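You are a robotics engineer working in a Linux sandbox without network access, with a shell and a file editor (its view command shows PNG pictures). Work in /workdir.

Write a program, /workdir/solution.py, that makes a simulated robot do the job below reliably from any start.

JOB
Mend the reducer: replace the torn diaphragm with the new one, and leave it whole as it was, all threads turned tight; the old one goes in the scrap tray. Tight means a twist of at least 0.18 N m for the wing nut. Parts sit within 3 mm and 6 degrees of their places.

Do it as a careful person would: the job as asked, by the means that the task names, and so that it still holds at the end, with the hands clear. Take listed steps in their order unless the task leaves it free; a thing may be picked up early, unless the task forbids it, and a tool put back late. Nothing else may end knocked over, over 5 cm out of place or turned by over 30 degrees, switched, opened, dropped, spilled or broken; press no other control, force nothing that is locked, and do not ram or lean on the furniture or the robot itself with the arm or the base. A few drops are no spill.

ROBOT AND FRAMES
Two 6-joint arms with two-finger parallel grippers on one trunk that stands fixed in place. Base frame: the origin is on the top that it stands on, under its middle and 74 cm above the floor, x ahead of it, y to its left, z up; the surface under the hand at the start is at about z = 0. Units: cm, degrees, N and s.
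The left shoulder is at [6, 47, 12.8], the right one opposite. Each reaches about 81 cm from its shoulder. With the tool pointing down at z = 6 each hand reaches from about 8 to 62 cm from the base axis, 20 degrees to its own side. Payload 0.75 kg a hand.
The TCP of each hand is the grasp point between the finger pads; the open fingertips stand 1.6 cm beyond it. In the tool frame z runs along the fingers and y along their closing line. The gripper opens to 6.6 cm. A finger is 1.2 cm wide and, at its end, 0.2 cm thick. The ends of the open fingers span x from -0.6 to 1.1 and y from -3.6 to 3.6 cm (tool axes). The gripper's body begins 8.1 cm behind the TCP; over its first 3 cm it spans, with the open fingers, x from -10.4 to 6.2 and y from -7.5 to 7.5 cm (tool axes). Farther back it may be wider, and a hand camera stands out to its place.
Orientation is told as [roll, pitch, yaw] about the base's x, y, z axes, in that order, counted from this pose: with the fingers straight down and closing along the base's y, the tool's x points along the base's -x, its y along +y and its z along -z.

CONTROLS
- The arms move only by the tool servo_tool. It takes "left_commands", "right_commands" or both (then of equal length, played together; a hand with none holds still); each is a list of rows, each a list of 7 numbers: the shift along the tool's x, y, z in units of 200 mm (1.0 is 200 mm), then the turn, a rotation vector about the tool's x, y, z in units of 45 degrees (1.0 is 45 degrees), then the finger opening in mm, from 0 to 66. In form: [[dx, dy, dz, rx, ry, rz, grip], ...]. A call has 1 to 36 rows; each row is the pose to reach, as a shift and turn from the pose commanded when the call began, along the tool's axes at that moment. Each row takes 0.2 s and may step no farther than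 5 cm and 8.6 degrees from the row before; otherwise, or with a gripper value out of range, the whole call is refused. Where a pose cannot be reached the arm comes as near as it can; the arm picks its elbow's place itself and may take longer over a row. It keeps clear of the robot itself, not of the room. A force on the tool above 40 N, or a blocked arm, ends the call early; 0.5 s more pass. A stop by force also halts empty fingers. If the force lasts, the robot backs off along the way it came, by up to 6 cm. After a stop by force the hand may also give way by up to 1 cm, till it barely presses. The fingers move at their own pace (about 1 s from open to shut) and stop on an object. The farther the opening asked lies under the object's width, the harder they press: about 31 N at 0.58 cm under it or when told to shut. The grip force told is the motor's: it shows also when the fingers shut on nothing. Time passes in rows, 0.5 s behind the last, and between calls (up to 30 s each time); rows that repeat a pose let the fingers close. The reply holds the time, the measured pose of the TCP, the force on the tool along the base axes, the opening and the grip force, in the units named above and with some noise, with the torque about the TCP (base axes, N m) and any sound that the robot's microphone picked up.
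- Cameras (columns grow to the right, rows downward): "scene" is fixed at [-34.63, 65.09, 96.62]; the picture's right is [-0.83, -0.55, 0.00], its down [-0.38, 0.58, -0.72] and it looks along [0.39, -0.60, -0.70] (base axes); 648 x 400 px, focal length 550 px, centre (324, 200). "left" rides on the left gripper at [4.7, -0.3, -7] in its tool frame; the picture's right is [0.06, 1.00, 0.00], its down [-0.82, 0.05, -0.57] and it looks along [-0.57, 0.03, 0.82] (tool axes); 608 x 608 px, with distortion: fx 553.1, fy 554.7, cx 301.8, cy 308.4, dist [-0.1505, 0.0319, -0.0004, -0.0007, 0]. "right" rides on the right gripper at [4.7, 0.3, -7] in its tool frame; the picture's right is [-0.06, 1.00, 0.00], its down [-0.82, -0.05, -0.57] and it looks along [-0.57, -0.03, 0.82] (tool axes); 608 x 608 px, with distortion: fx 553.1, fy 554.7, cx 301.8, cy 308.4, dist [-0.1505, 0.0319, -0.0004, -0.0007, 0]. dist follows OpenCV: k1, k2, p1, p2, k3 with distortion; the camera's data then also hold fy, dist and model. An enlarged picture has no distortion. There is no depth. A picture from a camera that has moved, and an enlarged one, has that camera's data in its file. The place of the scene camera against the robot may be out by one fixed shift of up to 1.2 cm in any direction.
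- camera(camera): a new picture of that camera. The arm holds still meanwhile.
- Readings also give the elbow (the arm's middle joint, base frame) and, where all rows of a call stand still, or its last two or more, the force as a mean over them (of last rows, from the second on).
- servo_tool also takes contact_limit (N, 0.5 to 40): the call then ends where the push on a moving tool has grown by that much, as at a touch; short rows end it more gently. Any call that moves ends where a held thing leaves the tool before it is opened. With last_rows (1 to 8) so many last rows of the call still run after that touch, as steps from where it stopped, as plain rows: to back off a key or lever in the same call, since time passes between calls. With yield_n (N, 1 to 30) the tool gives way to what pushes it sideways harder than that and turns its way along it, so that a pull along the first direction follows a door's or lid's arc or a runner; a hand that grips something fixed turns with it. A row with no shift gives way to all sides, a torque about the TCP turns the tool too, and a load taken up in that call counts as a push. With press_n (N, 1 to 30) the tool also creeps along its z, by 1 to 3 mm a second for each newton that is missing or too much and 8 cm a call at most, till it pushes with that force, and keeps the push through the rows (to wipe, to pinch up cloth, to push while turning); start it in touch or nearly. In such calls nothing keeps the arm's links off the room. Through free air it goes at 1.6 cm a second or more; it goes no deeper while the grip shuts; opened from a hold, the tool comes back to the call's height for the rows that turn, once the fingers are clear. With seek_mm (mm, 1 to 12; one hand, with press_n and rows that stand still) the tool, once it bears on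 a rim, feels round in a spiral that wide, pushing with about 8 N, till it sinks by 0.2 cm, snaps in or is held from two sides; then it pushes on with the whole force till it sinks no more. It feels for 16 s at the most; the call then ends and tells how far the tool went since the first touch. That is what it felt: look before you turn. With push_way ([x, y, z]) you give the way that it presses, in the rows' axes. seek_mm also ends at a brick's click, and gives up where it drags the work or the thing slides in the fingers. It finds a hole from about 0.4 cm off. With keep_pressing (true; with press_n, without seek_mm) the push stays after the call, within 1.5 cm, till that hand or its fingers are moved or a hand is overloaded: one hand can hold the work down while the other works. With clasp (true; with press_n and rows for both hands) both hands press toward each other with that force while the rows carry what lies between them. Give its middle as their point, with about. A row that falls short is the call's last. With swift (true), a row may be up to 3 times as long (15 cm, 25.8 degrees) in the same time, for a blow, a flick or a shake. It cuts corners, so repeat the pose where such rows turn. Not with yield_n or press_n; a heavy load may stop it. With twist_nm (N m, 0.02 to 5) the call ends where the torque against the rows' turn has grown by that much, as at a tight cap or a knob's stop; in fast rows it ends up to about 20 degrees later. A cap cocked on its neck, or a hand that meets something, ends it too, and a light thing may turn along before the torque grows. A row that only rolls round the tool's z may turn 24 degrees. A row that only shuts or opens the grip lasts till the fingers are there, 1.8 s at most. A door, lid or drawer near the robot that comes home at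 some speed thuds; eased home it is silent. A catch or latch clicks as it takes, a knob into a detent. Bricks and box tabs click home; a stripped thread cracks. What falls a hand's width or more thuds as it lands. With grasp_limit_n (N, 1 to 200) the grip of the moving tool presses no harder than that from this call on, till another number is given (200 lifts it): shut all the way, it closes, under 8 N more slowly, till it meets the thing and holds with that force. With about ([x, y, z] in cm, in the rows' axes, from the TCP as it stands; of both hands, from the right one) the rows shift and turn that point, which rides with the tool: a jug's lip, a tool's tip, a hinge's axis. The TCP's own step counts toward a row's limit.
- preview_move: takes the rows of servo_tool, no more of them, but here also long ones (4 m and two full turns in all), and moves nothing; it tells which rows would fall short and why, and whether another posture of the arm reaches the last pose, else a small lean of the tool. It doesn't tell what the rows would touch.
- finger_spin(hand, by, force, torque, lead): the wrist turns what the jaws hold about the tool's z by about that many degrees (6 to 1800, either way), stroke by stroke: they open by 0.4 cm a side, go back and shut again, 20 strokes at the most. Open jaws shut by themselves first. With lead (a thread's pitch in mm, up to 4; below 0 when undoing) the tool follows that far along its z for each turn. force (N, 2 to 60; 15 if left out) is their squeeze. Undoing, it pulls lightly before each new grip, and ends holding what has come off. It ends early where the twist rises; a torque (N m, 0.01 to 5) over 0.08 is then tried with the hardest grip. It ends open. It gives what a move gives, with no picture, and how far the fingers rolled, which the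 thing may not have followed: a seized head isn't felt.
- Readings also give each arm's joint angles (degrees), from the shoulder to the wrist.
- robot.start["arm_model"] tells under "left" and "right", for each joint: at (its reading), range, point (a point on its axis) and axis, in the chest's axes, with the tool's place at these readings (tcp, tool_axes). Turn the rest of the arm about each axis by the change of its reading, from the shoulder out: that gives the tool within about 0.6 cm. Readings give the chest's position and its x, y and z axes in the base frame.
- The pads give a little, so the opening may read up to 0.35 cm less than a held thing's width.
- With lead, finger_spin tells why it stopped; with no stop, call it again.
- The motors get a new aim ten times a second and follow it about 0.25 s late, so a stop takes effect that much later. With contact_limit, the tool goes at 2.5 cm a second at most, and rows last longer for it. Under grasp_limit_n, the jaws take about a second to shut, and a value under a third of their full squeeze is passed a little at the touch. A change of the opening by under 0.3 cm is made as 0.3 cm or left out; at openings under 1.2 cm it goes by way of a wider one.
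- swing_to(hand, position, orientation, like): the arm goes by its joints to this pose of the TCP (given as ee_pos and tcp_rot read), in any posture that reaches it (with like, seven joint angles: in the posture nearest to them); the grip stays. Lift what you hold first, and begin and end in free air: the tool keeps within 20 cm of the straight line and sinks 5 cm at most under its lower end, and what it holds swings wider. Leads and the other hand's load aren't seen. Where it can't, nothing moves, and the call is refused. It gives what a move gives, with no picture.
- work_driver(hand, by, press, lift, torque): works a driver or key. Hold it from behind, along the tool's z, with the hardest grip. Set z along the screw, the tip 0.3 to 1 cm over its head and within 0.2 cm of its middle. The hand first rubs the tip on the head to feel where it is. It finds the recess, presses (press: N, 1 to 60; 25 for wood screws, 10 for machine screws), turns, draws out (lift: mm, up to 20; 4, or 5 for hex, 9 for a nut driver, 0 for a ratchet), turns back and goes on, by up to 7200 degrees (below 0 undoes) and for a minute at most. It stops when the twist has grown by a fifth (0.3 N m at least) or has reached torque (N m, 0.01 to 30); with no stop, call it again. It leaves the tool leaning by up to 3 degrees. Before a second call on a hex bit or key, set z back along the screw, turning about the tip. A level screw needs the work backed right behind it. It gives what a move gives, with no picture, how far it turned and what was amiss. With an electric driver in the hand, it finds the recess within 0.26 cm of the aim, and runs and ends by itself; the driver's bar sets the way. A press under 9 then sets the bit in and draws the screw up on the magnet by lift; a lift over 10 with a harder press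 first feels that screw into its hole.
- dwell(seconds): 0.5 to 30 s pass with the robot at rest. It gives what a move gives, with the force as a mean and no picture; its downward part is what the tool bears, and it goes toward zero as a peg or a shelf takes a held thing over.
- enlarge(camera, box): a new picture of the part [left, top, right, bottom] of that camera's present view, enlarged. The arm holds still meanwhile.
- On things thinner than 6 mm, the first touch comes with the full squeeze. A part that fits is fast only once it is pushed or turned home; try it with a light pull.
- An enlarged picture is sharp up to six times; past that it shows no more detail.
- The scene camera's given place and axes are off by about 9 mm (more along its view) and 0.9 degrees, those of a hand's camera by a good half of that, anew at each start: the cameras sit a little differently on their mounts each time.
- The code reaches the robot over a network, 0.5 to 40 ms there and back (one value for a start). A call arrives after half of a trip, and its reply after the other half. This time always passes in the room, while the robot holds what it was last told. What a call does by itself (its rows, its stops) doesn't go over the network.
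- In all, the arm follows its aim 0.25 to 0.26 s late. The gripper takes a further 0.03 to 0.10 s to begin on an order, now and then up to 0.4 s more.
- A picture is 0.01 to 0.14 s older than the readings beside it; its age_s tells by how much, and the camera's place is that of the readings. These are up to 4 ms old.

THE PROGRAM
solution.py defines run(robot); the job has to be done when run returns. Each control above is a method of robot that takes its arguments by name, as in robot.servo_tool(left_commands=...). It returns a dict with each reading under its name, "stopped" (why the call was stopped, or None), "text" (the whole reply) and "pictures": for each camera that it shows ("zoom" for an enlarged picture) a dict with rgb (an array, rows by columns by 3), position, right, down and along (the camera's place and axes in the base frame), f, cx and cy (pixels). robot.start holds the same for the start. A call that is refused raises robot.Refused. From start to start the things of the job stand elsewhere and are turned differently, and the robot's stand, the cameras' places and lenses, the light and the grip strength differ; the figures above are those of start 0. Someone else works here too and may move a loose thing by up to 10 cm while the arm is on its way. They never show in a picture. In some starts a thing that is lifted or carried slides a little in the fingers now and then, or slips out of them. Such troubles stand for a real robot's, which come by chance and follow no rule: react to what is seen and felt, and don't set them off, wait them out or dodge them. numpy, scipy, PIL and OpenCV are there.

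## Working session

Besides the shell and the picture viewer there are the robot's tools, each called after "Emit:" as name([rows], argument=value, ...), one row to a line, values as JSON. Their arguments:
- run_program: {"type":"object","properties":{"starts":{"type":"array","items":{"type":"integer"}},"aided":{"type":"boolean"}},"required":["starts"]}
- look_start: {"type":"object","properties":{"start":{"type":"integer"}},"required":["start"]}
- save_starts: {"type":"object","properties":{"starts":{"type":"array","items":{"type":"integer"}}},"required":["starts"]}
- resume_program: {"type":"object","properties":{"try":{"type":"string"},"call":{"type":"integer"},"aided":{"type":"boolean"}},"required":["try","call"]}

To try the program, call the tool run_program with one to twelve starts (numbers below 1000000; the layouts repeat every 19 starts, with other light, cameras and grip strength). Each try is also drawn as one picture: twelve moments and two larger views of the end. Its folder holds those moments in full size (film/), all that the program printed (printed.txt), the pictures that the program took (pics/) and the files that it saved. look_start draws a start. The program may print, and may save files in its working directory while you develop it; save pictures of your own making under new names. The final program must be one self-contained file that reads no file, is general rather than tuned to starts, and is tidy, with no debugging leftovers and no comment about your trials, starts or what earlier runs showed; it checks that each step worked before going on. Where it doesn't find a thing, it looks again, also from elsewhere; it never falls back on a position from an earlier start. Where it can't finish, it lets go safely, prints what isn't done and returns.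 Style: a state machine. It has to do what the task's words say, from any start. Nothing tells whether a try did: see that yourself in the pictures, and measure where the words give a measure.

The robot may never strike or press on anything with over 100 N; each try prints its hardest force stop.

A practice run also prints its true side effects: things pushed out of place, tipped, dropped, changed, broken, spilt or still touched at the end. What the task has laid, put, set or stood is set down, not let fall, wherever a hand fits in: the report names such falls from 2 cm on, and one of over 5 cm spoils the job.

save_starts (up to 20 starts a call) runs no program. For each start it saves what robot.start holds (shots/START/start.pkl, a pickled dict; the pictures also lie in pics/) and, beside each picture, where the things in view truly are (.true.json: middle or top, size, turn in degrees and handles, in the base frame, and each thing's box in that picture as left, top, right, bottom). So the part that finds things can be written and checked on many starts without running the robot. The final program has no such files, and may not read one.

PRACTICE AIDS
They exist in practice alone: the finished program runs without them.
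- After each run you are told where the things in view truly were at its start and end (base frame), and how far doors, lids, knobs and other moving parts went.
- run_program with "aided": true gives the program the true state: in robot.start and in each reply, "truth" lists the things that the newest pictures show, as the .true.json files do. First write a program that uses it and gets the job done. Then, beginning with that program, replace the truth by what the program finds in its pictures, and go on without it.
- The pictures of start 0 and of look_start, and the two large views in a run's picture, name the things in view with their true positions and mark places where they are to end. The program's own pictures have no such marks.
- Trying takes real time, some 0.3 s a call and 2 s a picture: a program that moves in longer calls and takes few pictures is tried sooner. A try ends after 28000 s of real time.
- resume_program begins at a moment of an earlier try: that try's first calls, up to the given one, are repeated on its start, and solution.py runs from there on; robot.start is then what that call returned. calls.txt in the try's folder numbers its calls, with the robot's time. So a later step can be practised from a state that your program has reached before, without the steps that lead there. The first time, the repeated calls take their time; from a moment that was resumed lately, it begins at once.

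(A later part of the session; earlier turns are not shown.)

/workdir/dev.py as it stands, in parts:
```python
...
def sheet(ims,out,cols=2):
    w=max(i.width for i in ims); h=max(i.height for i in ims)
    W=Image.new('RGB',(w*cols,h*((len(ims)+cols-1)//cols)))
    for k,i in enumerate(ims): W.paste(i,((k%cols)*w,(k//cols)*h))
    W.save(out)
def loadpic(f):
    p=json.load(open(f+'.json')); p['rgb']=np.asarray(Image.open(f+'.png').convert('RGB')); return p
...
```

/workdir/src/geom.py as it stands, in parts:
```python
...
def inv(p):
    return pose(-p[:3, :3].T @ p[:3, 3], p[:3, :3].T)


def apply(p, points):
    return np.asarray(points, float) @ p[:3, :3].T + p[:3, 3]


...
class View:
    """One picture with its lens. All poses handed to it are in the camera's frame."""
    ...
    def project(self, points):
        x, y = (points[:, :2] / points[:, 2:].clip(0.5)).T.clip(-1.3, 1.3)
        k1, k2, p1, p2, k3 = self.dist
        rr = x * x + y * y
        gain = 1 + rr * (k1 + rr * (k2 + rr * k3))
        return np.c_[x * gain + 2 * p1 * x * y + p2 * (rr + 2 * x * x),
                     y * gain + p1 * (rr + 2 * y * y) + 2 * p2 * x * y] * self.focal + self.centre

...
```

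```bash
cd /workdir && cat src/models.py && cat t26.py && cat t33.py && cat t29.py
```

```text
from geom import *

# ---------------------------------------------------------------- the parts (own frames: origin under the middle, z up)

STUD_Y, STUD_TOP = 6.6, 7.1
SEAT_Z, FLANGE_Z, LUG_TOP = 4.6, 5.0, 5.6       # where diaphragm, cover and nuts rest
THREAD_TOP, PITCH = 6.23, 0.1                   # where a nut rests before its thread takes
THREAD_TURNS = (THREAD_TOP - LUG_TOP) / PITCH
TRAY_FLOOR, LEAFLET_TOP = 0.4, 26.5


def along_x(corners, y, z):
    """A turned solid laid over, so that its axis points along -x."""
    return np.c_[-corners[:, 2], corners[:, 0] + y, corners[:, 1] + z]


def ring(radius, z, centre=(0, 0), sides=48):
    """A wafer that only adds a round edge."""
    return lathe([(radius, z), (radius, z + 0.012)], centre, sides)


def rounded(half_x, half_y, radius, low, high):
    return prism([(x * (half_x - radius + radius * np.cos(a)), y * (half_y - radius + radius * np.sin(a)))
                  for x in (-1, 1) for y in (-1, 1) for a in np.radians([0, 30, 60, 90])], low, high)


def lugs(low, high):
    a = np.radians(np.linspace(16, 90, 5))
    side = [(1.67, 4.55)] + list(zip(0.43 + 0.6 * np.cos(a), 6.89 + 0.6 * np.sin(a)))
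    return paired(prism(side + [(-x, y) for x, y in side], low, high))


def base_solids():
    bolts = [lathe([(0.61, 0.3), (0.61, 0.74)], (x, y), 6, 30) for x in (-3.7, 3.7) for y in (-7.2, 7.2)]
    studs = paired(lathe([(0.3, 4.9), (0.3, STUD_TOP - 0.15), (0.19, STUD_TOP)], (0, STUD_Y), 14))
    solenoid = along_x(lathe([(1.34, 4), (1.34, 7.0), (1.15, 7.2)], sides=20), -2.0, 1.9)
    return [slab(4.99, 8.48, 0, 0.37), *bolts, *studs, solenoid]


def cover_solids(low):
    return [lathe([(5.2, low), (5.2, 0.6), (4.0, 1.3), (1.6, 2.3)], sides=64), *lugs(low, 0.6),
            lathe([(1.59, 2.0), (1.59, 4.0), (1.4, 4.2)], sides=36)]


def nut_solids():
    wing = [(0.5, 0.12), (1.15, 0.36), (1.55, 1.08), (1.46, 1.59), (1.04, 1.67), (0.5, 0.83)]
    return [lathe([(0.7, 0), (0.7, 0.85)], sides=24), ring(0.335, 0.85, sides=16),
            *paired(np.array([(x, y, z) for y, z in wing for x in (-0.14, 0.14)]))]


def diaphragm(colour):
    solids = [lathe([(4.2, 0), (4.2, 0.24)], sides=64), ring(2.21, 0.4),
              lathe([(0.61, 0.4), (0.61, 2.05), (0.56, 2.1)], sides=24)]
    return Shape(solids, [], colour, lathe([(2.8, 0.3), (3.7, 0.3)], sides=12))


def leaflet():
    sheet = np.array([(x + thick, y, z) for x, z in ((-9.65, 0), (4.9, LEAFLET_TOP)) for y in (-21, 21) for thick in (0, 0.03)])
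    margins = [(-9.75 + 14.55 * part, y, LEAFLET_TOP * part)
               for part in np.linspace(0.04, 0.96, 7) for y in (-19.7, -6.5, 6.5, 19.7)]
    beside = [(x, side * y, 0) for x in (-7.5, -5.5) for y in (24, 26, 28) for side in (-1, 1)]
    return Shape([sheet, slab(9.6, 21, 0, 0.03)], [], "pale", margins, beside)


def fingers(gap):
    """Both fingers in the tool's frame."""
    corners = [(0.83, 0, 1.64), (0.83, 0.13, 1.64), (-0.18, 0, 1.7), (-0.18, 0.13, 1.7),
               (1.97, 0.6, -4.36), (1.97, 2.98, -4.36), (-2.64, 0.68, -4.3), (-2.64, 2.98, -4.3)]
    return Shape([(np.array(corners) + (0, gap / 2, 0)) * (1, side, 1) for side in (-1, 1)], crease=170)


BODY_FILL = [lathe([(4.9, 0.4), (4.9, 3.9)], sides=24),
             along_x(lathe([(0.8, 4), (0.8, 5.7), (0.45, 7.2)], sides=8), 2.1, 2.4)]
SOLENOID = along_x(lathe([(1.4, 5.9), (1.4, 6.6)], sides=8), -2.0, 1.9)
CLOSED = Shape(base_solids() + [c + (0, 0, FLANGE_Z) for c in cover_solids(-1.0)], BODY_FILL, "blue", SOLENOID)
OPEN = Shape(base_solids() + [lathe([(5.2, 4.15), (5.2, FLANGE_Z)], sides=64), *lugs(3.8, FLANGE_Z),
                              ring(4.43, FLANGE_Z, sides=64)], BODY_FILL, "blue", SOLENOID)
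COVER = Shape(cover_solids(0.0) + paired(ring(0.36, 0.6, (0, STUD_Y), 16)), [], "pale",
              lathe([(4.6, 1.05), (3.0, 1.8)], sides=10))
NUT = Shape(nut_solids(), [], "brass", np.vstack([lathe([(0.52, 0.88), (0.73, 0.45)], sides=10),
                                                  [(x, y, 1.0) for x in (-0.16, 0.16) for y in (-1.1, 1.1)]]))
TORN, FRESH, LEAFLET = diaphragm("dark"), diaphragm("red"), leaflet()
TRAY = Shape([rounded(6.47, 7.47, 1.0, 0, 2.65), rounded(6.23, 7.23, 0.8, 2.65, 2.662)], [], "red",
             np.array([(x, y, 2.7) for x in (-5.2, -2, 2, 5.2) for y in (-6.2, -2, 2, 6.2)]))
from dev import *
from job import *
np.set_printoptions(suppress=True,precision=1,linewidth=220)
def states(run):
    S=[]; f=open(f'/workdir/runs/{run}/states.pkl','rb')
    try:
        while True: S.append(pickle.load(f))
    except EOFError: return S
class R: pass
def job_at(run,call):
    r=R(); C,r.start=pickle.load(open(f'/workdir/runs/{run}/calls.pkl','rb'))
    s=[s for s in states(run) if s['call']==call][-1]
    job=Job(r); b=job.bench
    b.reducer,b.leaflet,b.taken=s['reducer'],s['leaflet'],s['taken']
    for t,v in zip(b.things,s['things']): vars(t).update(v)
    for h,v in zip(job.hands,s['hands']):
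        ff=v.pop('ff'); held=v.pop('held'); vars(h).update(v); h.held=None if held is None else b.things[held]
        rep=[c[2] for c in C if c[0]<=call]
        if rep: h.note(rep[-1])
    return job
if __name__=='__main__':
    job=job_at('040_start223',68); b=job.bench; h=job.hands[1]; nut=b.nuts[1]
    print(tilt_way(nut.at),h.bearing(nut.at[:,3]))
    for c,yaw,lean in nut.ways(0):
        t=nut.grasp(yaw,lean)
        for p in (t,raised(t,9.6),down(*t[:2,3],2.3,yaw,lean),down(*t[:2,3],2.3,yaw,-42)): print(lean,p[:3,3],h.solve(p),'%.1f %.1f'%(b.risk(h,p),b.cost(h,[p])))
import pickle,glob,sys,numpy as np
np.set_printoptions(suppress=True,precision=2,linewidth=200)
rows=[]
for pat in sys.argv[1:]:
  for run in sorted(glob.glob(f'runs/{pat}*')):
    try: C,_=pickle.load(open(run+'/calls.pkl','rb'))
    except FileNotFoundError: continue
    count={}
    for k in range(1,len(C)):
        n,kw,r,st=C[k]; side='left' if 'left_commands' in kw else 'right'; p=C[k-1][2]
        if 'set_grip' in st and r[side+'_finger_gap']>p[side+'_finger_gap']+0.2 and any(f in st for f in('run_down','undo')):
            kind='down' if 'run_down' in st else 'undo'
            if p[side+'_finger_gap']>2.1: continue
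            d=np.array(r[side+'_ee_pos'])-p[side+'_ee_pos']
            rows.append((run[5:],n,kind,'rel' if 'release' in st else 'back',np.linalg.norm(d),d,p[side+'_finger_gap'],r[side+'_finger_gap'],np.array(r[side+'_contact_force']),r['stopped'] and r['stopped'][:60]))
for kind in('undo','down'):
    for w in('back','rel'):
        s=np.array([r[4] for r in rows if r[2]==kind and r[3]==w])
        if len(s): print(kind,w,len(s),'median %.3f'%np.median(s),'>0.1',(s>0.1).sum(),'>0.2',(s>0.2).sum(),'>0.3',(s>0.3).sum())
for r in sorted(rows,key=lambda r:-r[4])[:16]: print(*r[:4],'%.2f'%r[4],*r[5:])
from t26 import *
for run in sorted(glob.glob('runs/042*')+glob.glob('runs/044*')):
    run=os.path.basename(run); S=[s for s in states(run) if s['state']=='LIFT_COVER']
    if not S: continue
    job=job_at(run,S[0]['call']); b=job.bench; out=[]
    for h in job.hands:
        b.taken=[]; o=[]
        for k in range(3):
            try:
                t=b.free_spot(h,b.cover); o.append('(%.0f %.0f c%.1f)'%(*t[:2,3],b.cost(h,[t]))); b.taken.append((t[:2,3],7.6))
            except Trouble: o.append('none'); break
        out.append(h.side[0]+' '+' '.join(o))
    print(run[-3:],b.reducer[:2,3],*out,flush=True)
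```

```bash
cd /workdir && ls shots | sort -n | tr '\n' ' ' && ls shots/1 shots/1/pics && cat dev.py | head -60 && cat shots/1/pics/*scene.true.json | head -c 2500
```

```text
0 1 2 3 4 5 6 7 8 9 10 11 12 13 14 15 16 17 18 100 101 102 103 104 105 106 107 108 109 110 111 112 113 114 115 116 117 118 119 242 246 shots/1:
pics
start.pkl

shots/1/pics:
000_left.json
000_left.png
000_left.true.json
000_right.json
000_right.png
000_right.true.json
000_scene.json
000_scene.png
000_scene.true.json
import sys; sys.path.insert(0,'/workdir/src')
from geom import *
import pickle, json
from PIL import Image, ImageDraw
from scipy.optimize import least_squares
def draw(view,items,scale=2,box=None,gap=3):
    box=box or (0,0,*view.size)
    im=Image.fromarray(view.rgb).crop(box); im=im.resize((int(im.width*scale),int(im.height*scale)),Image.BICUBIC); d=ImageDraw.Draw(im)
    cols=[(0,255,0),(255,0,255),(0,255,255),(255,255,0),(255,0,0),(0,0,255)]
    for k,(sh,at) in enumerate(items):
        if not hasattr(sh,'corners'): continue
        _,px,_=view.edges(sh,at,[it for j,it in enumerate(items) if j!=k],gap)
        for u,v in (px-box[:2]+.5)*scale: d.rectangle([u-.5,v-.5,u+.5,v+.5],fill=cols[k%6])
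    return im
def sheet(ims,out,cols=2):
    w=max(i.width for i in ims); h=max(i.height for i in ims)
    W=Image.new('RGB',(w*cols,h*((len(ims)+cols-1)//cols)))
    for k,i in enumerate(ims): W.paste(i,((k%cols)*w,(k//cols)*h))
    W.save(out)
def loadpic(f):
    p=json.load(open(f+'.json')); p['rgb']=np.asarray(Image.open(f+'.png').convert('RGB')); return p
def bundle(make,P,free,data,iters=4,verbose=True,reach=(5,3,2,2)):
    """make(P)->(drawn,plain); data: list of [view,at,blockers]"""
    for it in range(iters):
        sh=Shape(*make(P)); cor=[]
        for v,at,bl in data:
            pts,px,n=v.edges(sh,at,bl); e,t=sh.last
            off,s=v.nearest_edges(px,n,reach[min(it,len(reach)-1)])
            cor.append((sh.ends[e],t,px+off[:,None]*n,n,s))
        x0=np.r_[[P[k] for k in free],np.zeros(6*len(data))]
        def res(x):
            Q=dict(P); Q.update(zip(free,x)); C=np.vstack(make(Q)[0]); out=[(x[:len(free)]-x0[:len(free)])*2, x[len(free):]*0.05]
            for k,((v,at,bl),(e,t,g,n,s)) in enumerate(zip(data,cor)):
                p=C[e[:,0]]*(1-t[:,None])+C[e[:,1]]*t[:,None]
                out.append(s*((v.project(apply(at@step_pose(x[len(free)+6*k:][:6]),p))-g)*n).sum(1))
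            return np.concatenate(out)
        s=least_squares(res,x0,loss='cauchy',f_scale=0.7,max_nfev=12)
        P.update(zip(free,s.x))
        for k,d in enumerate(data): d[1]=d[1]@step_pose(s.x[len(free)+6*k:][:6])
        if verbose: print(it,'median',np.median(np.abs(s.fun)).round(3),{k:round(float(P[k]),3) for k in free})
    return P
import glob,os
def metas(run):
    M=[]; f=open(f'/workdir/runs/{run}/meta.pkl','rb')
    try:
        while True: M.append(pickle.load(f))
    except EOFError: return M
def looks(run):
    fs=sorted((f for f in glob.glob(f'/workdir/runs/{run}/pics/*.png') if 'scene' not in f and not os.path.basename(f).startswith('000')),key=lambda f:int(os.path.basename(f).split('_')[0]))
    return list(zip(metas(run),[f[:-4] for f in fs]))
{"time_s": 0.0, "things": [{"name": "new diaphragm", "centre": [17.6, 33.5, 1.1], "size": [8.4, 8.4, 2.1], "yaw": 1.0, "tilt": 0, "foot_top_z": [0.0, 2.1], "box": [168, 267, 205, 300]}, {"name": "reducer cover", "centre": [14.5, 4.0, 7.1], "size": [15.0, 10.4, 4.2], "yaw": -90.0, "tilt": 0, "foot_top_z": [5.0, 9.2], "box": [265, 191, 315, 229]}, {"name": "wing nut", "centre": [14.5, 10.6, 6.5], "size": [3.2, 1.4, 1.7], "yaw": -90.0, "tilt": 0, "foot_top_z": [5.6, 7.3], "box": [263, 216, 274, 226]}, {"name": "wing nut", "centre": [14.5, -2.6, 6.5], "size": [3.2, 1.4, 1.7], "yaw": -90.0, "tilt": 0, "foot_top_z": [5.6, 7.3], "box": [305, 186, 316, 196]}, {"name": "scrap", "top": [14.5, -27.0, 0.4], "size": [14.4, 12.4], "yaw": -90.0}, {"name": "leaflet", "centre": [41.0, 5.3, 13.3], "size": [42.0, 19.3, 26.5], "yaw": -71.0, "tilt": 0, "foot_top_z": [0.0, 26.5], "box": [133, 38, 295, 235]}, {"name": "scrap tray", "centre": [14.5, -27.0, 1.4], "size": [15.0, 13.0, 2.8], "yaw": -90.0, "tilt": 0, "foot_top_z": [0.0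, 2.8], "box": [343, 126, 414, 179]}]}
```

```bash
cd /workdir && cat src/geom.py | sed -n 1,140p
```

```text
"""Mends the reducer: wing nuts and cover off, torn diaphragm to the scrap tray, new one in, cover on, nuts tight.

Things are found by fitting the edges of their shapes to the pictures. Each arm first learns from views of the
reducer how its readings are off, and measures again in its hand camera before every grasp and every fit.
The state machine that leads through the job is the class Job, at the end. Units are cm, degrees, N and N m.
"""

import collections
import contextlib
import enum
import itertools

import cv2
import numpy as np
from scipy.optimize import least_squares
from scipy.spatial import ConvexHull
from scipy.spatial.transform import Rotation

# ---------------------------------------------------------------- poses (4 x 4, cm and degrees)


def pose(place=(0, 0, 0), axes=None):
    out = np.eye(4)
    out[:3, 3] = place
    if axes is not None:
        out[:3, :3] = axes
    return out


def turn(vector):
    return Rotation.from_rotvec(np.asarray(vector, float), degrees=True).as_matrix()


def flat(x, y, z=0.0, yaw=0.0):
    return pose((x, y, z), turn((0, 0, yaw)))


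def inv(p):
    return pose(-p[:3, :3].T @ p[:3, 3], p[:3, :3].T)


def apply(p, points):
    return np.asarray(points, float) @ p[:3, :3].T + p[:3, 3]


def step_pose(step):
    return pose(step[:3], turn(step[3:]))


def pose_step(p):
    return np.r_[p[:3, 3], Rotation.from_matrix(p[:3, :3]).as_rotvec(degrees=True)]


def yaw_of(p):
    return np.degrees(np.arctan2(p[1, 0] - p[0, 1], p[0, 0] + p[1, 1]))


def tilt_way(p):
    return np.degrees(np.arctan2(p[1, 2], p[0, 2]))


def wrap(angle, period=360.0):
    return (angle + period / 2) % period - period / 2


def norm(v):
    return float(np.linalg.norm(v))


def ramp(value, none, full):
    return np.clip((value - none) / (full - none), 0, 1)


# ---------------------------------------------------------------- shapes made of convex solids


def lathe(profile, centre=(0, 0), sides=48, phase=0.0):
    """Corners of a solid turned about z; the profile lists (radius, height)."""
    a = np.radians(phase + np.arange(sides) * 360 / sides)
    return np.vstack([np.c_[centre[0] + r * np.cos(a), centre[1] + r * np.sin(a), np.full(sides, z)]
                      for r, z in profile])


def prism(outline, low, high):
    return np.array([(x, y, z) for z in (low, high) for x, y in outline], float)


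def slab(half_x, half_y, low, high):
    return prism([(-half_x, -half_y), (half_x, -half_y), (half_x, half_y), (-half_x, half_y)], low, high)


def paired(corners):
    """A solid and its twin half a turn round."""
    return [corners, corners * (-1, -1, 1)]


class Shape:
    """Convex solids; those in `drawn` give edges to look for, and all of them hide what lies behind.

    The points in `patch` lie on its surface where that has the named colour, those in `halo` beside it."""

    def __init__(self, drawn, plain=(), colour=None, patch=(), halo=(), crease=32.0):
        self.colour, self.patch, self.halo = colour, np.reshape(patch, (-1, 3)), np.reshape(halo, (-1, 3))
        self.planes, self.spheres, edges, first = [], [], [], 0
        for k, corners in enumerate(list(drawn) + list(plain)):
            hull = ConvexHull(corners)
            self.planes.append(np.unique(hull.equations.round(5), axis=0))
            middle = (corners.max(0) + corners.min(0)) / 2
            self.spheres.append((middle, np.linalg.norm(corners - middle, axis=1).max()))
            if k < len(drawn):
                for face, others in enumerate(hull.neighbors):
                    for away, other in enumerate(others):
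                        n1, n2 = hull.equations[face, :3], hull.equations[other, :3]
                        if other > face and n1 @ n2 < 0.99999:
                            edges.append(np.r_[np.delete(hull.simplices[face], away) + first, n1, n2, k])
                first += len(corners)
        if edges:
            edges = np.array(edges)
            self.corners = np.vstack(drawn)
            self.ends = edges[:, :2].astype(int)
            self.n1, self.n2, self.owner = edges[:, 2:5], edges[:, 5:8], edges[:, 8]
            self.sharp = (self.n1 * self.n2).sum(1) < np.cos(np.radians(crease))

    def hides(self, eye, points, owners=-1):
        """Which of the points are hidden from the eye (both in the shape's frame) or lie on another solid."""
        rays = points - eye
        length = np.linalg.norm(rays, axis=1)
        hidden, owners = np.zeros(len(points), bool), np.broadcast_to(owners, len(points))
        for k, (planes, (middle, radius)) in enumerate(zip(self.planes, self.spheres)):
            along = rays @ (middle - eye) / length
            near = np.flatnonzero(~hidden & (norm(middle - eye) ** 2 - along ** 2 < radius ** 2))
            if len(near):
                height = planes[:, :3] @ eye + planes[:, 3] + np.where(owners[near, None] == k, 0.004, -0.004)
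                slope = rays[near] @ planes[:, :3].T
                t = -height / np.where(np.abs(slope) < 1e-9, 1e-9, slope)
                enter = np.where(slope < 0, t, 0).max(1)
                leave = np.where(slope >= 0, t, np.inf).min(1)
                hidden[near] = (enter < leave) & (enter < 1)
        return hidden
```

```bash
cd /workdir && cat > t34.py <<'EOF'
from dev import *
ims=[]
for s in range(19):
    f=f'shots/{s}/pics/000_scene'; p=loadpic(f); v=View(p); T=json.load(open(f+'.true.json'))['things']
    red=[t for t in T if 'cover' in t['name']][0]['centre']; lf=[t for t in T if t['name']=='leaflet'][0]
    print(s,red,lf['centre'],lf['yaw'],[(t['name'],t['centre'][:2]) for t in T if t['name'] in('new diaphragm','scrap tray')])
    im=Image.fromarray(p['rgb']); d=ImageDraw.Draw(im)
    for dx,c in((42,(0,255,0)),(46,(255,0,0))):
        px=v.project(apply(inv(v.told),[(red[0]+dx,y,0) for y in range(-70,71,4)]))
        for u,w in px: d.ellipse([u-1,w-1,u+1,w+1],fill=c)
    d.text((4,4),str(s),fill=(255,255,0)); ims.append(im)
sheet(ims[:9],'tmp/wall_a.png',3); sheet(ims[9:18],'tmp/wall_b.png',3)
EOF
python3 t34.py
```

```text
0 [14.5, 4.0, 7.1] [43.0, -0.9, 13.3] -89.0 [('new diaphragm', [22.4, 20.3]), ('scrap tray', [14.5, -27.0])]
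1 [14.5, 4.0, 7.1] [41.0, 5.3, 13.3] -71.0 [('new diaphragm', [17.6, 33.5]), ('scrap tray', [14.5, -27.0])]
2 [19.5, 9.0, 7.1] [51.9, 8.1, 13.3] -95.0 [('new diaphragm', [11.2, 28.2]), ('scrap tray', [19.5, -22.0])]
3 [19.5, 4.0, 7.1] [46.3, -5.3, 13.3] -110.0 [('new diaphragm', [14.4, 30.1]), ('scrap tray', [19.5, -27.0])]
4 [29.5, 9.0, 7.1] [51.6, 3.3, 13.3] -99.0 [('new diaphragm', [11.9, 25.6]), ('scrap tray', [29.5, -22.0])]
5 [24.5, -6.0, 7.1] [52.2, -2.9, 13.3] -76.0 [('new diaphragm', [23.4, 15.8]), ('scrap tray', [24.5, -37.0])]
6 [14.5, 9.0, 7.1] [35.1, 20.7, 13.3] -90.0 [('new diaphragm', [15.1, 29.3]), ('scrap tray', [14.5, -22.0])]
7 [14.5, 4.0, 7.1] [46.3, 9.2, 13.3] -96.0 [('new diaphragm', [15.2, 23.0]), ('scrap tray', [14.5, -27.0])]
8 [19.5, -1.0, 7.1] [45.0, -0.7, 13.3] -92.0 [('new diaphragm', [25.6, 22.1]), ('scrap tray', [19.5, -32.0])]
9 [19.5, 4.0, 7.1] [38.3, -5.7, 13.3] -91.0 [('new diaphragm', [7.4, 22.7]), ('scrap tray', [19.5, -27.0])]
10 [24.5, 4.0, 7.1] [50.2, 12.3, 13.3] -85.0 [('new diaphragm', [6.6, 29.2]), ('scrap tray', [24.5, -27.0])]
11 [14.5, 4.0, 7.1] [46.7, 5.8, 13.3] -84.0 [('new diaphragm', [24.8, 20.5]), ('scrap tray', [14.5, -27.0])]
12 [14.5, 14.0, 7.1] [40.1, 3.9, 13.3] -79.0 [('new diaphragm', [13.7, 29.5]), ('scrap tray', [14.5, -17.0])]Traceback (most recent call last):
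  File "/workdir/t34.py", line 5, in <module>
    red=[t for t in T if 'cover' in t['name']][0]['centre']; lf=[t for t in T if t['name']=='leaflet'][0]
                                                                ~~~~~~~~~~~~~~~~~~~~~~~~~~~~~~~~~~~~~~^^^
IndexError: list index out of range
```

```bash
cd /workdir && sed -i "s/    red=\[t for t in T if 'cover' in t\['name'\]\]\[0\]\['centre'\];/    if not [t for t in T if 'cover' in t['name']]: continue\n    red=[t for t in T if 'cover' in t['name']][0]['centre'];/" t34.py && python3 t34.py | tail -6
```

```text
7 [14.5, 4.0, 7.1] [46.3, 9.2, 13.3] -96.0 [('new diaphragm', [15.2, 23.0]), ('scrap tray', [14.5, -27.0])]
8 [19.5, -1.0, 7.1] [45.0, -0.7, 13.3] -92.0 [('new diaphragm', [25.6, 22.1]), ('scrap tray', [19.5, -32.0])]
9 [19.5, 4.0, 7.1] [38.3, -5.7, 13.3] -91.0 [('new diaphragm', [7.4, 22.7]), ('scrap tray', [19.5, -27.0])]
10 [24.5, 4.0, 7.1] [50.2, 12.3, 13.3] -85.0 [('new diaphragm', [6.6, 29.2]), ('scrap tray', [24.5, -27.0])]
11 [14.5, 4.0, 7.1] [46.7, 5.8, 13.3] -84.0 [('new diaphragm', [24.8, 20.5]), ('scrap tray', [14.5, -27.0])]
12 [14.5, 14.0, 7.1] [40.1, 3.9, 13.3] -79.0 [('new diaphragm', [13.7, 29.5]), ('scrap tray', [14.5, -17.0])]Traceback (most recent call last):
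  File "/workdir/t34.py", line 6, in <module>
    red=[t for t in T if 'cover' in t['name']][0]['centre']; lf=[t for t in T if t['name']=='leaflet'][0]
                                                                ~~~~~~~~~~~~~~~~~~~~~~~~~~~~~~~~~~~~~~^^^
IndexError: list index out of range
```

View /workdir/tmp/wall_a.png

```text
The path /workdir/tmp/wall_a.png does not exist. Please provide a valid path.
```

```bash
cd /workdir && sed -i "s/lf=\[t for t in T if t\['name'\]=='leaflet'\]\[0\]/lf=([t for t in T if t['name']=='leaflet']+[dict(centre=0,yaw=0)])[0]/" t34.py && python3 t34.py | tail -6
```

```text
13 [14.5, 14.0, 7.1] 0 0 [('new diaphragm', [27.4, 20.2]), ('scrap tray', [14.5, -17.0])]
14 [14.5, 4.0, 7.1] [36.6, 13.5, 13.3] -87.0 [('new diaphragm', [16.0, 19.6]), ('scrap tray', [14.5, -27.0])]
15 [29.5, 9.0, 7.1] [54.6, 16.1, 13.3] -88.0 [('new diaphragm', [13.1, 19.7]), ('scrap tray', [29.5, -22.0])]
16 [14.5, 4.0, 7.1] [37.9, 0.5, 13.3] -95.0 [('new diaphragm', [10.2, 29.4]), ('scrap tray', [14.5, -27.0])]
17 [14.5, 4.0, 7.1] [38.1, 14.8, 13.3] -80.0 [('new diaphragm', [7.3, 24.4]), ('scrap tray', [14.5, -27.0])]
18 [19.5, 9.0, 7.1] [44.5, 7.0, 13.3] -87.0 [('new diaphragm', [15.0, 24.3]), ('scrap tray', [19.5, -22.0])]
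```

View /workdir/tmp/wall_a.png

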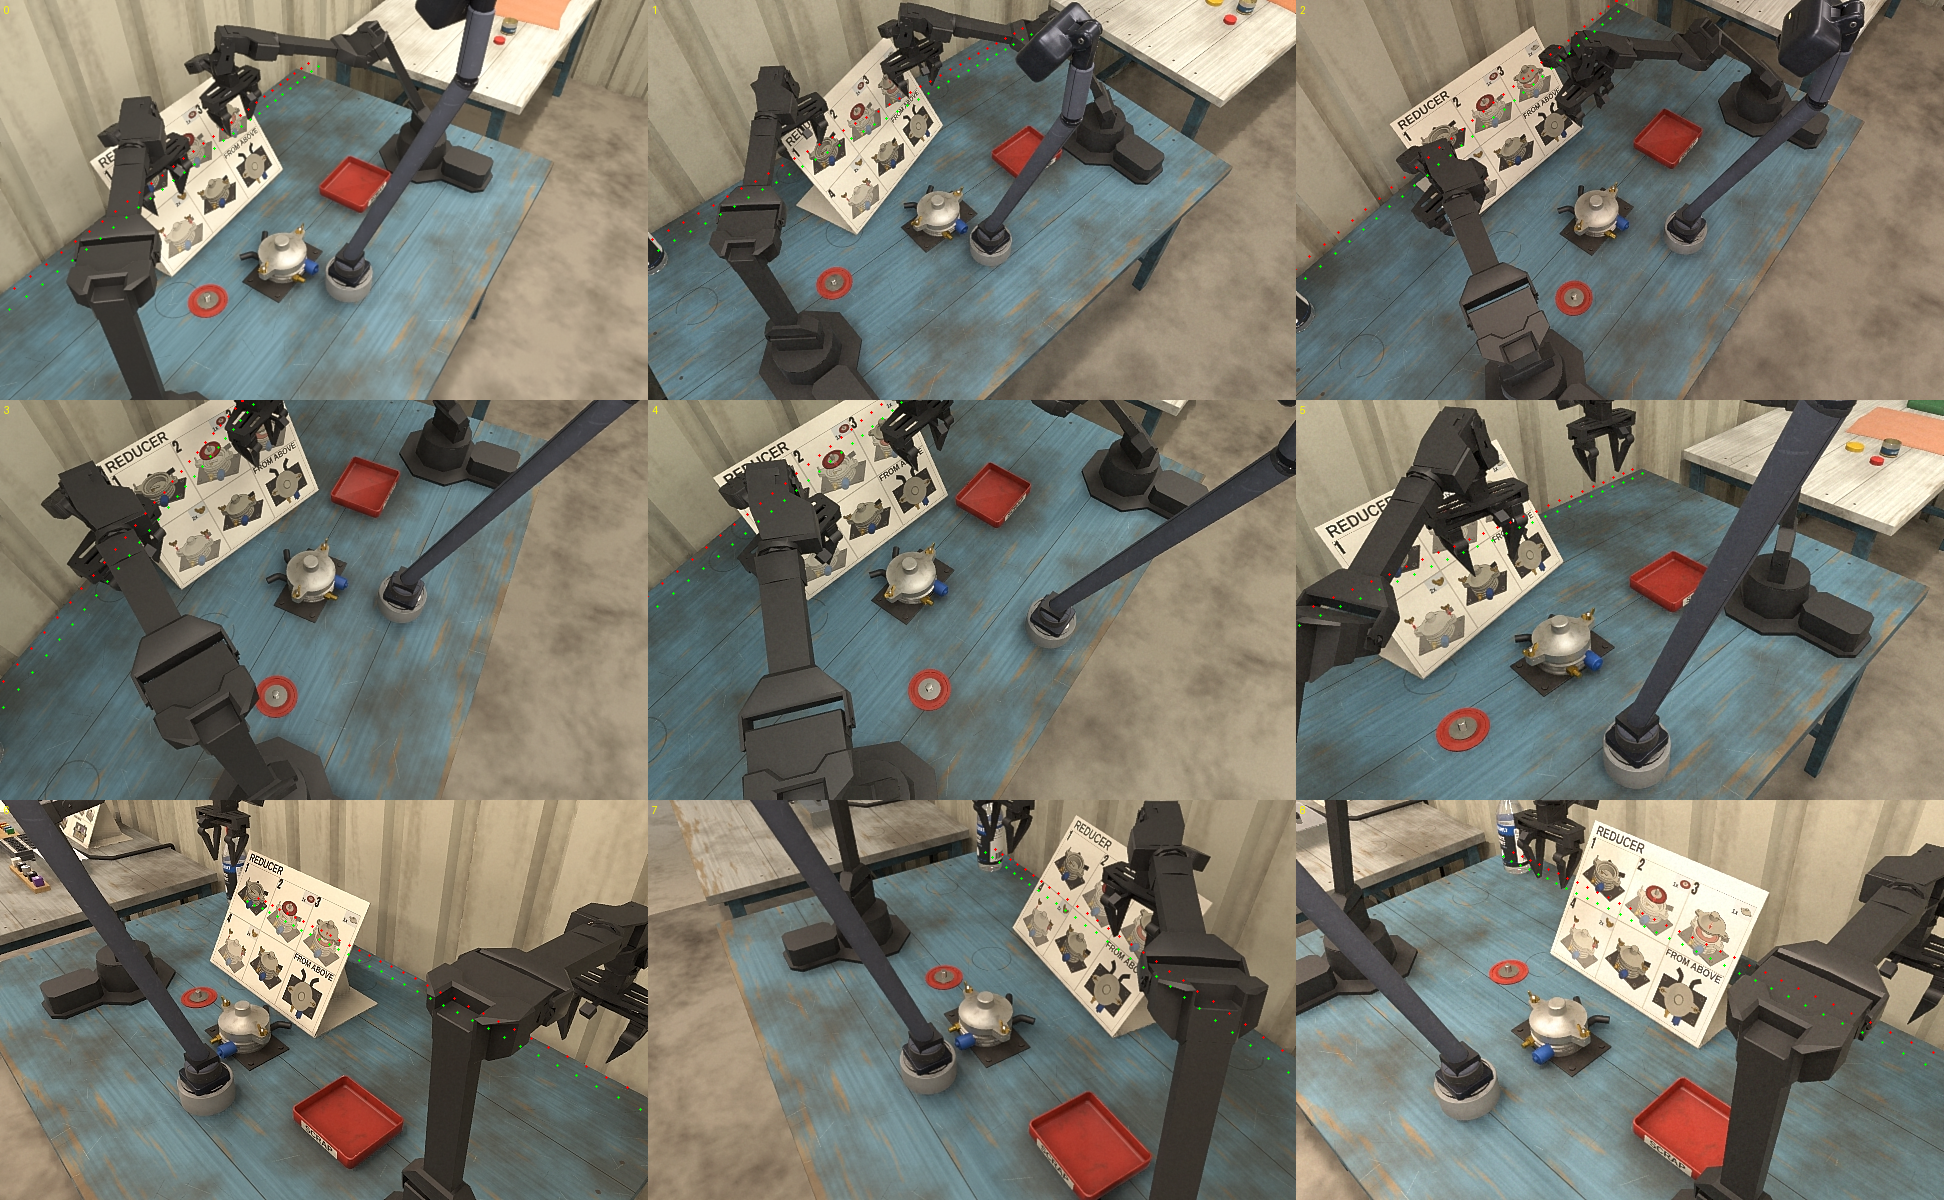

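```bash
cd /workdir && cp -r src old/src9 && grep -h "stroke" runs/049*/log.txt | grep -v None | head -40; grep -h "turns" runs/049*/log.txt | awk '{print $4,$5}' | tr '\n' ';'; echo; sed -n 1,60p runs/060_start298/printed.txt; head -5 runs/050_start298/calls.txt; cat tmp/probe2.py
```

```text
[65 c499] stroke -90 [16.52 10.49  8.42] 0.06 1.48 stopped in row 17 (left hand): the torque grew by 
[77 c609] stroke 97 [16.96 -2.48  8.39] 0.03 1.56 stopped in row 11 (right hand): the torque grew by
[63 c488] stroke -20 [24.22 11.89  8.44] 0.12 1.51 stopped in row 8 (left hand): the torque grew by t
[73 c593] stroke 49 [24.26 -1.14  8.47] 0.05 1.54 stopped in row 18 (right hand): the torque grew by
[63 c484] stroke -34 [15.72 11.36  8.31] 0.01 1.48 stopped in row 9 (left hand): the torque grew by t
[73 c592] stroke 21 [16.25 -1.76  8.41] 0.00 1.52 stopped in row 16 (right hand): the torque grew by
[63 c471] stroke -79 [14.13 19.79  8.29] 0.10 1.60 stopped in row 15 (left hand): the torque grew by 
[75 c581] stroke -94 [14.19  6.55  8.41] 0.02 1.55 stopped in row 17 (left hand): the torque grew by 
[63 c466] stroke -39 [14.08 19.34  8.38] 0.08 1.49 stopped in row 11 (left hand): the torque grew by 
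[73 c567] stroke -75 [13.83  6.12  8.28] 0.06 1.49 stopped in row 14 (left hand): the torque grew by 
[63 c507] stroke -88 [15.95 11.28  8.32] -0.04 1.46 stopped in row 17 (left hand): the torque grew by 
[73 c617] stroke -71 [16.14 -1.93  8.31] 0.08 1.57 stopped in row 31 (right hand): the torque grew by
[63 c480] stroke -11 [29.44 15.87  8.2 ] -0.03 1.44 stopped in row 9 (left hand): the torque grew by t
[73 c584] stroke -38 [29.67  2.61  8.54] 0.06 1.59 stopped in row 11 (left hand): the torque grew by 
[65 c502] stroke -51 [14.02 11.09  8.46] 0.12 1.53 stopped in row 11 (left hand): the torque grew by 
[75 c604] stroke 74 [14.4  -1.79  8.32] 0.07 1.53 stopped in row 9 (right hand): the torque grew by 
[67 c512] stroke -58 [14.24 12.22  8.28] 0.16 1.54 stopped in row 12 (left hand): the torque grew by 
[77 c614] stroke 46 [14.74 -0.87  8.37] 0.03 1.44 stopped in row 13 (right hand): the torque grew by
[65 c497] stroke -41 [19.37 15.86  8.36] 0.17 1.60 stopped in row 11 (left hand): the torque grew by 
[75 c617] stroke -35 [19.68  2.67  8.25] 0.00 1.52 stopped in row 8 (left hand): the torque grew by t
[63 c495] stroke -50 [13.87 13.45  8.27] -0.04 1.58 stopped in row 11 (left hand): the torque grew by 
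[75 c598] stroke 60 [14.2   0.39  8.4 ] 0.00 1.47 stopped in row 13 (right hand): the torque grew by
[65 c482] stroke -82 [11.85 12.42  8.45] -0.08 1.47 stopped in row 16 (left hand): the torque grew by 
[75 c579] stroke 17 [12.53 -0.47  8.36] -0.02 1.54 stopped in row 17 (right hand): the torque grew by
0.08 5.75;0.22 5.69;0.26 5.71;0.09 5.50;0.26 5.58;0.10 5.79;0.13 5.59;0.09 5.76;0.25 5.78;0.20 5.77;0.10 5.70;0.23 5.70;0.26 5.79;0.22 5.80;0.21 5.69;0.25 5.53;0.19 5.77;0.16 5.52;0.21 5.63;0.26 5.71;0.22 5.78;0.25 5.69;0.13 5.68;0.09 5.74;
['left_ee_pos: [14.99, 8.41, 8.06]', 'left_tcp_rot: [-2.9, 0.7, -107.8]', 'left_contact_force: [0.2, -1.4, 1.2]', 'left_wrist_torque: [0.14, -0.03, -0.06]', 'left_finger_gap: 1.52', 'right_ee_pos: [26.87, -48.0, 30.62]', 'right_tcp_rot: [0.2, 4.2, 107.1]', 'right_contact_force: [0.5, 0.5, 0.4]', 'right_wrist_torque: [0.01, 0.02, 0.01]', 'right_finger_gap: 6.56', 'stops so far: 1, the hardest at 40 N', 'stopped in row 13 (left hand): the force on the tool passed its limit at 40 N (the readings are from after the stop); the commanded pose is now the measured one']
1 1.6 s servo_tool
2 6.7 s servo_tool
3 8.1 s servo_tool
4 10.2 s servo_tool
5 13.9 s servo_tool
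def run(robot):
    r = robot.start
    side = min(("left", "right"), key=lambda s: r[s + "_ee_pos"][2])
    def show(tag, r):
        print(tag, r[side + "_ee_pos"], r[side + "_tcp_rot"], r[side + "_contact_force"], r[side + "_wrist_torque"], r[side + "_finger_gap"], (r["stopped"] or "")[:70])
    def go(tag, rows):
        show(tag, robot.servo_tool(**{side + "_commands": rows}))
    show("start", r)
    go("back", [[0, 0, 0, 0, 0, -k * 10 / 45, 15] for k in (1, 2)])
    go("open", [[0, 0, 0, 0, 0, 0, 26]] * 3)
    go("up", [[0, 0, -k * 0.7 / 20, 0, 0, 0, 26] for k in range(1, 7)])
```

```bash
cd /workdir && cat > t35.py <<'EOF'
import pickle,glob,re,collections
c=collections.Counter(); ex={}
for f in sorted(glob.glob('runs/0[3-5]*/calls.pkl')):
    try: C,_=pickle.load(open(f,'rb'))
    except Exception: continue
    for n,kw,r,st in C:
        if r.get('stopped'):
            k=(re.sub(r'left|right','S',re.sub(r'[\d.]+','#',r['stopped']))[:230],st[2] if st[1] in('play','roll') else st[1]); c[k]+=1; ex.setdefault(k,[]).append((f[5:17],n))
for k,v in c.most_common(): print(v,k,ex[k][-3:])
EOF
python3 t35.py
```

```text
202 ('stopped in row # (S hand): the torque grew by the amount asked; the commanded pose is now the measured one', 'stroke') [('051_start296', 614), ('051_start298', 485), ('051_start298', 602)]
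24 ('stopped in row # (S hand): the held thing S the tool; the commanded pose is now the measured one', 'relax') [('049_start282', 605), ('049_start283', 513), ('049_start284', 498)]
13 ('stopped in row # (S hand): the held thing S the tool; the commanded pose is now the measured one', 'move') [('045_start273', 344), ('045_start274', 370), ('051_start294', 390)]
8 ('stopped in row # (S hand): the held thing S the tool; the commanded pose is now the measured one', 'set_grip') [('039_start228', 543), ('042_start245', 574), ('042_start248', 547)]
7 ('stopped in row # (S hand): the held thing S the tool; the commanded pose is now the measured one', 'stroke') [('032_start4/c', 853), ('032_start6/c', 624), ('032_start6/c', 638)]
1 ('stopped in row # (S hand): it sank and bears again, or is held from two sides; the commanded pose is now the measured one', 'press') [('032_start4/c', 657)]
1 ('stopped in row # (S hand): the force on the tool passed its limit at # N (the readings are from after the stop); the commanded pose is now the measured one', 'stroke') [('042_start242', 527)]
```

```bash
cd /workdir && cat t17.py; python3 t17.py 042_start242 505 535; grep -n "c5[0-4][0-9]\]" runs/042_start242/log.txt | head -40
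```

```text
from dev import *
from arm import *
np.set_printoptions(suppress=True,precision=2,linewidth=220)
d=f'runs/{sys.argv[1]}'
C,start=pickle.load(open(d+'/calls.pkl','rb')); M=[]
f=open(d+'/meta.pkl','rb')
try:
    while True: M.append(pickle.load(f))
except EOFError: pass
class R: pass
r=R(); r.start=start; arms={s:Arm(r,s) for s in('left','right')}
lo,hi=int(sys.argv[2]),int(sys.argv[3]); prev={}
for n,k,rep,st in C:
    side='left' if 'left_commands' in k else 'right'; a=arms[side]; a.note(rep)
    if lo<=n<=hi:
        m=[m for m in M if m['side']==side and m['call']>hi]; m=m[0] if m else [m for m in M if m['side']==side][-1]
        a.errors=m['errors']; t=a.tool
        print(n,[f for f in st if f not in('send','play')][0][:8].ljust(8),t[:3,3],'tilt %.1f'%tilt_of(t@pose(axes=DOWN)),'dq',(a.q-prev[side])[:5],'F',a.force,a.gap,'S' if rep['stopped'] else '')
    prev[side]=a.q
152:[79 c503] stroke -195 [13.74  9.    8.28] 0.06 1.50 None
153:[79 c507] stroke -195 [13.69  8.96  8.24] 0.07 1.54 None
154:[79 c511] stroke -195 [13.76  9.    8.26] 0.05 1.41 None
155:[79 c515] stroke -195 [13.73  8.99  8.29] 0.08 1.50 None
156:[79 c519] stroke -195 [13.65  8.94  8.29] 0.06 1.54 None
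157:[79 c523] stroke -195 [13.72  8.99  8.27] 0.06 1.50 None
158:[79 c527] STOPPED stopped in row 14 (left hand): the force on the tool passed its limit at 40 N (the readings are from after the stop); the commanded pose is now the me
159:[79 c527] stroke -126 [13.7   8.89  8.32] -0.07 1.50 stopped in row 14 (left hand): the force on the to
160:[79 c531] sight left 0.46/488/c0.5 [-0.08 -0.01 -0.   -0.01  0.04  0.03]
161:[80 c531] nut 0.73/139/c0.7 [  0.02   0.     5.78  -0.04   0.11 155.08]
162:[81 c531] turns 1.50 5.77
163:[81 c531] ===== START_NUTS
164:[81 c536] spot wing nut 0.79/126/c0.8 [  2.39 -16.16   0.     0.01   0.   -42.39]
165:[82 c539] spot wing nut 0.74/160/c0.7 [  2.45 -16.18   0.01  -0.01  -0.01 -42.22]Traceback (most recent call last):
  File "/workdir/t17.py", line 18, in <module>
    print(n,[f for f in st if f not in('send','play')][0][:8].ljust(8),t[:3,3],'tilt %.1f'%tilt_of(t@pose(axes=DOWN)),'dq',(a.q-prev[side])[:5],'F',a.force,a.gap,'S' if rep['stopped'] else '')
                                                                                           ^^^^^^^
NameError: name 'tilt_of' is not defined. Did you mean: 'tilt_way'?
```

```bash
cd /workdir && sed -i 's/^class R: pass/class R: pass\ntilt_of=lambda p: np.degrees(np.arccos(np.clip(p[2,2],-1,1)))/' t17.py && python3 t17.py 042_start242 505 531; for f in e8.py e7.py mk.sh xlib.py; do echo "--- $f"; head -50 $f; done; grep "=====" runs/051_start298/log.txt
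```

```text
505 roll     [13.84  8.94  8.26] tilt 0.5 dq [-0.02  0.02 -0.01  0.19  0.01] F [-0.7  2.5 -0.1] 4.0 
506 set_grip [13.85  8.93  8.28] tilt 0.5 dq [-0.01 -0.02 -0.01 -0.   -0.02] F [-0.63  1.8  -0.76] 1.5 
507 roll     [13.7   8.96  8.24] tilt 0.4 dq [ 0.17 -0.01  0.1   0.04  0.02] F [-0.6 -0.9  0.9] 1.54 
508 set_grip [13.74  8.97  8.26] tilt 0.5 dq [-0.04  0.01 -0.06 -0.04  0.12] F [-0.83  0.05 -1.13] 4.03 
509 roll     [13.82  8.93  8.28] tilt 0.5 dq [-0.06 -0.02 -0.01 -0.07 -0.18] F [-0.4 -1.1  1. ] 4.03 
510 set_grip [13.82  8.94  8.26] tilt 0.5 dq [-0.   -0.01  0.04  0.   -0.02] F [ 0.32 -1.27  0.76] 1.54 
511 roll     [13.77  9.    8.26] tilt 0.5 dq [-0.02  0.02 -0.02  0.12  0.23] F [-1.   2.2  0.2] 1.41 
512 set_grip [13.78  9.    8.28] tilt 0.5 dq [-0.    0.   -0.05 -0.03  0.05] F [-1.42  3.3  -1.3 ] 4.03 
513 roll     [13.9  9.   8.3] tilt 0.6 dq [-0.08 -0.04  0.02 -0.17 -0.09] F [ 0.9 -2.1  0.4] 4.03 
514 set_grip [13.89  8.99  8.3 ] tilt 0.7 dq [ 0.03  0.01 -0.03 -0.03  0.  ] F [ 0.22  0.31 -0.28] 1.54 
515 roll     [13.74  8.99  8.29] tilt 0.4 dq [0.07 0.02 0.   0.28 0.1 ] F [-1.4  0.3  1. ] 1.5 
516 set_grip [13.89  8.97  8.29] tilt 0.6 dq [-0.04 -0.01  0.01 -0.36 -0.17] F [-0.18 -2.47  1.  ] 4.0 
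517 roll     [13.97  8.97  8.29] tilt 0.5 dq [-0.22  0.01 -0.02  0.26 -0.02] F [-1.2 -0.5 -0.7] 4.0 
518 set_grip [13.96  8.96  8.31] tilt 0.5 dq [ 0.01 -0.02 -0.   -0.01 -0.02] F [-0.68  3.18 -1.29] 1.5 
519 roll     [13.66  8.94  8.29] tilt 0.3 dq [ 0.34 -0.01  0.04  0.18  0.1 ] F [-1.1 -2.4  2.4] 1.54 
520 set_grip [13.77  8.95  8.29] tilt 0.3 dq [-0.14  0.    0.01 -0.05 -0.06] F [-0.98  1.12  0.52] 4.03 
521 roll     [13.89  8.93  8.29] tilt 0.6 dq [-0.04 -0.   -0.   -0.22 -0.13] F [ 1.4 -3.5  1.7] 4.03 
522 set_grip [13.89  8.94  8.27] tilt 0.6 dq [-0.   -0.02  0.06  0.   -0.08] F [ 0.53 -1.33  0.85] 1.54 
523 roll     [13.73  8.99  8.27] tilt 0.4 dq [ 0.05  0.04 -0.04  0.3   0.32] F [-1.6  0.5  1.7] 1.5 
524 set_grip [13.86  8.95  8.27] tilt 0.5 dq [ 0.01 -0.01  0.   -0.38 -0.19] F [-0.65  0.42 -0.4 ] 4.0 
525 roll     [13.91  8.99  8.27] tilt 0.6 dq [-0.11  0.    0.02  0.1   0.04] F [-0.2  0.3 -1.1] 4.0 
526 set_grip [13.96  8.98  8.29] tilt 0.7 dq [-0.01 -0.   -0.04 -0.12  0.01] F [-0.03  1.18 -0.85] 1.5 
527 roll     [13.71  8.89  8.32] tilt 0.5 dq [ 0.34 -0.12  0.09  0.1  -0.17] F [ 1.4 -0.4  1.6] 1.5 S
528 relax    [13.73  8.9   8.35] tilt 0.3 dq [-0.11  0.01 -0.06  0.15  0.1 ] F [-0.76  2.44 -3.53] 1.5 
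529 set_grip [13.74  8.91  8.35] tilt 0.4 dq [ 0.01  0.    0.   -0.05  0.03] F [ 0.59 -1.69  0.76] 2.59 
530 move     [13.81  8.76 12.09] tilt 0.8 dq [-0.05 -2.83 -3.89  0.02  6.1 ] F [-0.2  0.8 -6.6] 2.59 
--- e8.py
def run(robot):
    d='/workdir/runs/'+RUN
    old=pickle.load(open(d+'/calls.pkl','rb'))[1]
    spy=Spy(robot); spy.start={**old,**robot.start}
    S=[]; f=open(d+'/states.pkl','rb')
    try:
        while True: S.append(pickle.load(f))
    except EOFError: pass
    s=[s for s in S if s['call']==CALL][-1]
    job=Job(spy); b=job.bench
    b.reducer,b.leaflet,b.taken=s['reducer'],s['leaflet'],s['taken']
    for t,v in zip(b.things,s['things']): vars(t).update(v)
    for h,v in zip(job.hands,s['hands']):
        ff=v.pop('ff'); held=v.pop('held'); vars(h).update(v); h.held=None if held is None else b.things[held]
        h.finger_fit=Fit(ff['at'],ff['score'],ff['count'],ff['info'])
    Job.clear_view=lambda self: (setattr(self,'pending',State[s['pending']]),State[s['state']])[1]
    try: job.run()
    finally: pickle.dump((CALLS,{k:v for k,v in spy.start.items() if k!='pictures'}),open('calls.pkl','wb')); log('end',LAST[0].get('time'))
--- e7.py
def run(robot):
    old=pickle.load(open('/workdir/runs/037_start220/calls.pkl','rb'))[1]
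    spy=Spy(robot); spy.start={**old,**robot.start}
    job=Job(spy); b=job.bench
    M=[]; f=open('/workdir/runs/037_start220/meta.pkl','rb')
    try:
        while True: M.append(pickle.load(f))
    except EOFError: pass
    for h in job.hands:
        m=[m for m in M if m['side']==h.side and m['call']<=280][-1]; h.errors=m['errors']
        h.sightings=[None]*0
    Hand.calibrate=lambda self: None
    b.place_reducer(flat(14.43,4.49,0,-0.5)); b.leaflet=flat(46.6,6.3,0,6)
    for t,(x,y,yaw) in zip([*b.nuts,b.fresh,b.tray],[(1.5,15,47),(23.9,-12.2,-50),(24.7,21,0),(14.4,-26.5,0)]):
        t.at,t.lost=flat(x,y,0,yaw),False
    for n in b.nuts: n.stage='off'
    b.cover.at,b.cover.lost=flat(20.5,16,0,5),True
    job.hands[0].grip=0.0
    Job.clear_view=lambda self: (setattr(self,'pending',State.LIFT_COVER),State.RECOVER)[1]
    try: job.run()
    finally: pickle.dump((CALLS,{k:v for k,v in spy.start.items() if k!='pictures'}),open('calls.pkl','wb')); log('end',LAST[0].get('time'))
--- mk.sh
cd /workdir; cat devlib.py $1 > tmp/x.py; python3 build.py geom,models,chain,arm,world,job tmp/x.py
--- xlib.py
import pickle
np.set_printoptions(suppress=True,linewidth=200,precision=2)
def truth_of(r,name): return [t for t in r.get('truth',[]) if t['name']==name]
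def sight(a,red,window=130,wide=True,shape=None,add=True):
    v=a.look(); 

    cam=a.tool@a.mount; bl=[(fingers(a.gap),inv(a.mount))]
    g=[inv(cam)@red@flat(0,0,dz,y) for y in (range(-12,13,3) if wide else (-2,0,2)) for dz in ((-1,0,1) if wide else (0,))]
    f=v.search(shape or CLOSED,g,window,[2,2,2,5,5,8],bl)
    e=pose_step(inv(red)@cam@f.at)
    if f.score>0.5 and add:
        a.sightings.append((a.q,f.at,softened(f.info,0.05,0.15),red)); a.calibrate()
    print(a.side,'sight',round(f.score,2),f.count,e)
    return v,f
def calib(a,red,yaw0):
    c=red[:3,3]
    for k,(dy,z,d) in enumerate([(0,19,9),(45,15,6),(-45,15,6),(0,13,5),(0,22,12)]):
        y=yaw0+dy; p=c[:2]-d*np.array([np.cos(np.radians(y)),np.sin(np.radians(y))])
        a.move(down(*p,z,y)); sight(a,red,130 if k==0 else 60,k==0)
    print('errors',a.errors,'finger',a.finger_fit.score,pose_step(a.mount@a.finger_fit.at))
def show(a,tag=''):
    r=a.reply; s=a.side
    print(tag,'t',r['time'],'tool',a.tool[:3,3],'yaw %.1f'%yaw_of(a.tool@pose(axes=DOWN)),'tilt %.1f'%(180-tilt_of(a.tool)),'q6 %.0f'%a.q[5],'F',a.force,'T',r[s+'_wrist_torque'],'gap',a.gap,'N',r[s+'_finger_force'],r['stopped'])
def nuts(robot,cam='scene'):
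    r=robot.camera(camera=cam); print([(t['name'],t['centre'],t['yaw'],t['tilt']) for t in r['truth'] if 'nut' in t['name']])
[0 c0] ===== CLEAR_VIEW
[0 c5] ===== SURVEY
[16 c48] ===== SEARCH
[20 c61] ===== UNDO_NUTS
[28 c260] ===== LIFT_COVER
[32 c289] ===== SCRAP_TORN
[39 c321] ===== SEAT_NEW
[47 c358] ===== REFIT_COVER
[55 c394] ===== START_NUTS
[61 c425] ===== RUN_NUTS
[65 c489] ===== START_NUTS
[73 c538] ===== RUN_NUTS
[77 c606] ===== START_NUTS
[77 c606] ===== TIGHTEN_NUTS
[81 c666] ===== CHECK_SCRAP
[83 c673] ===== FINISH
```

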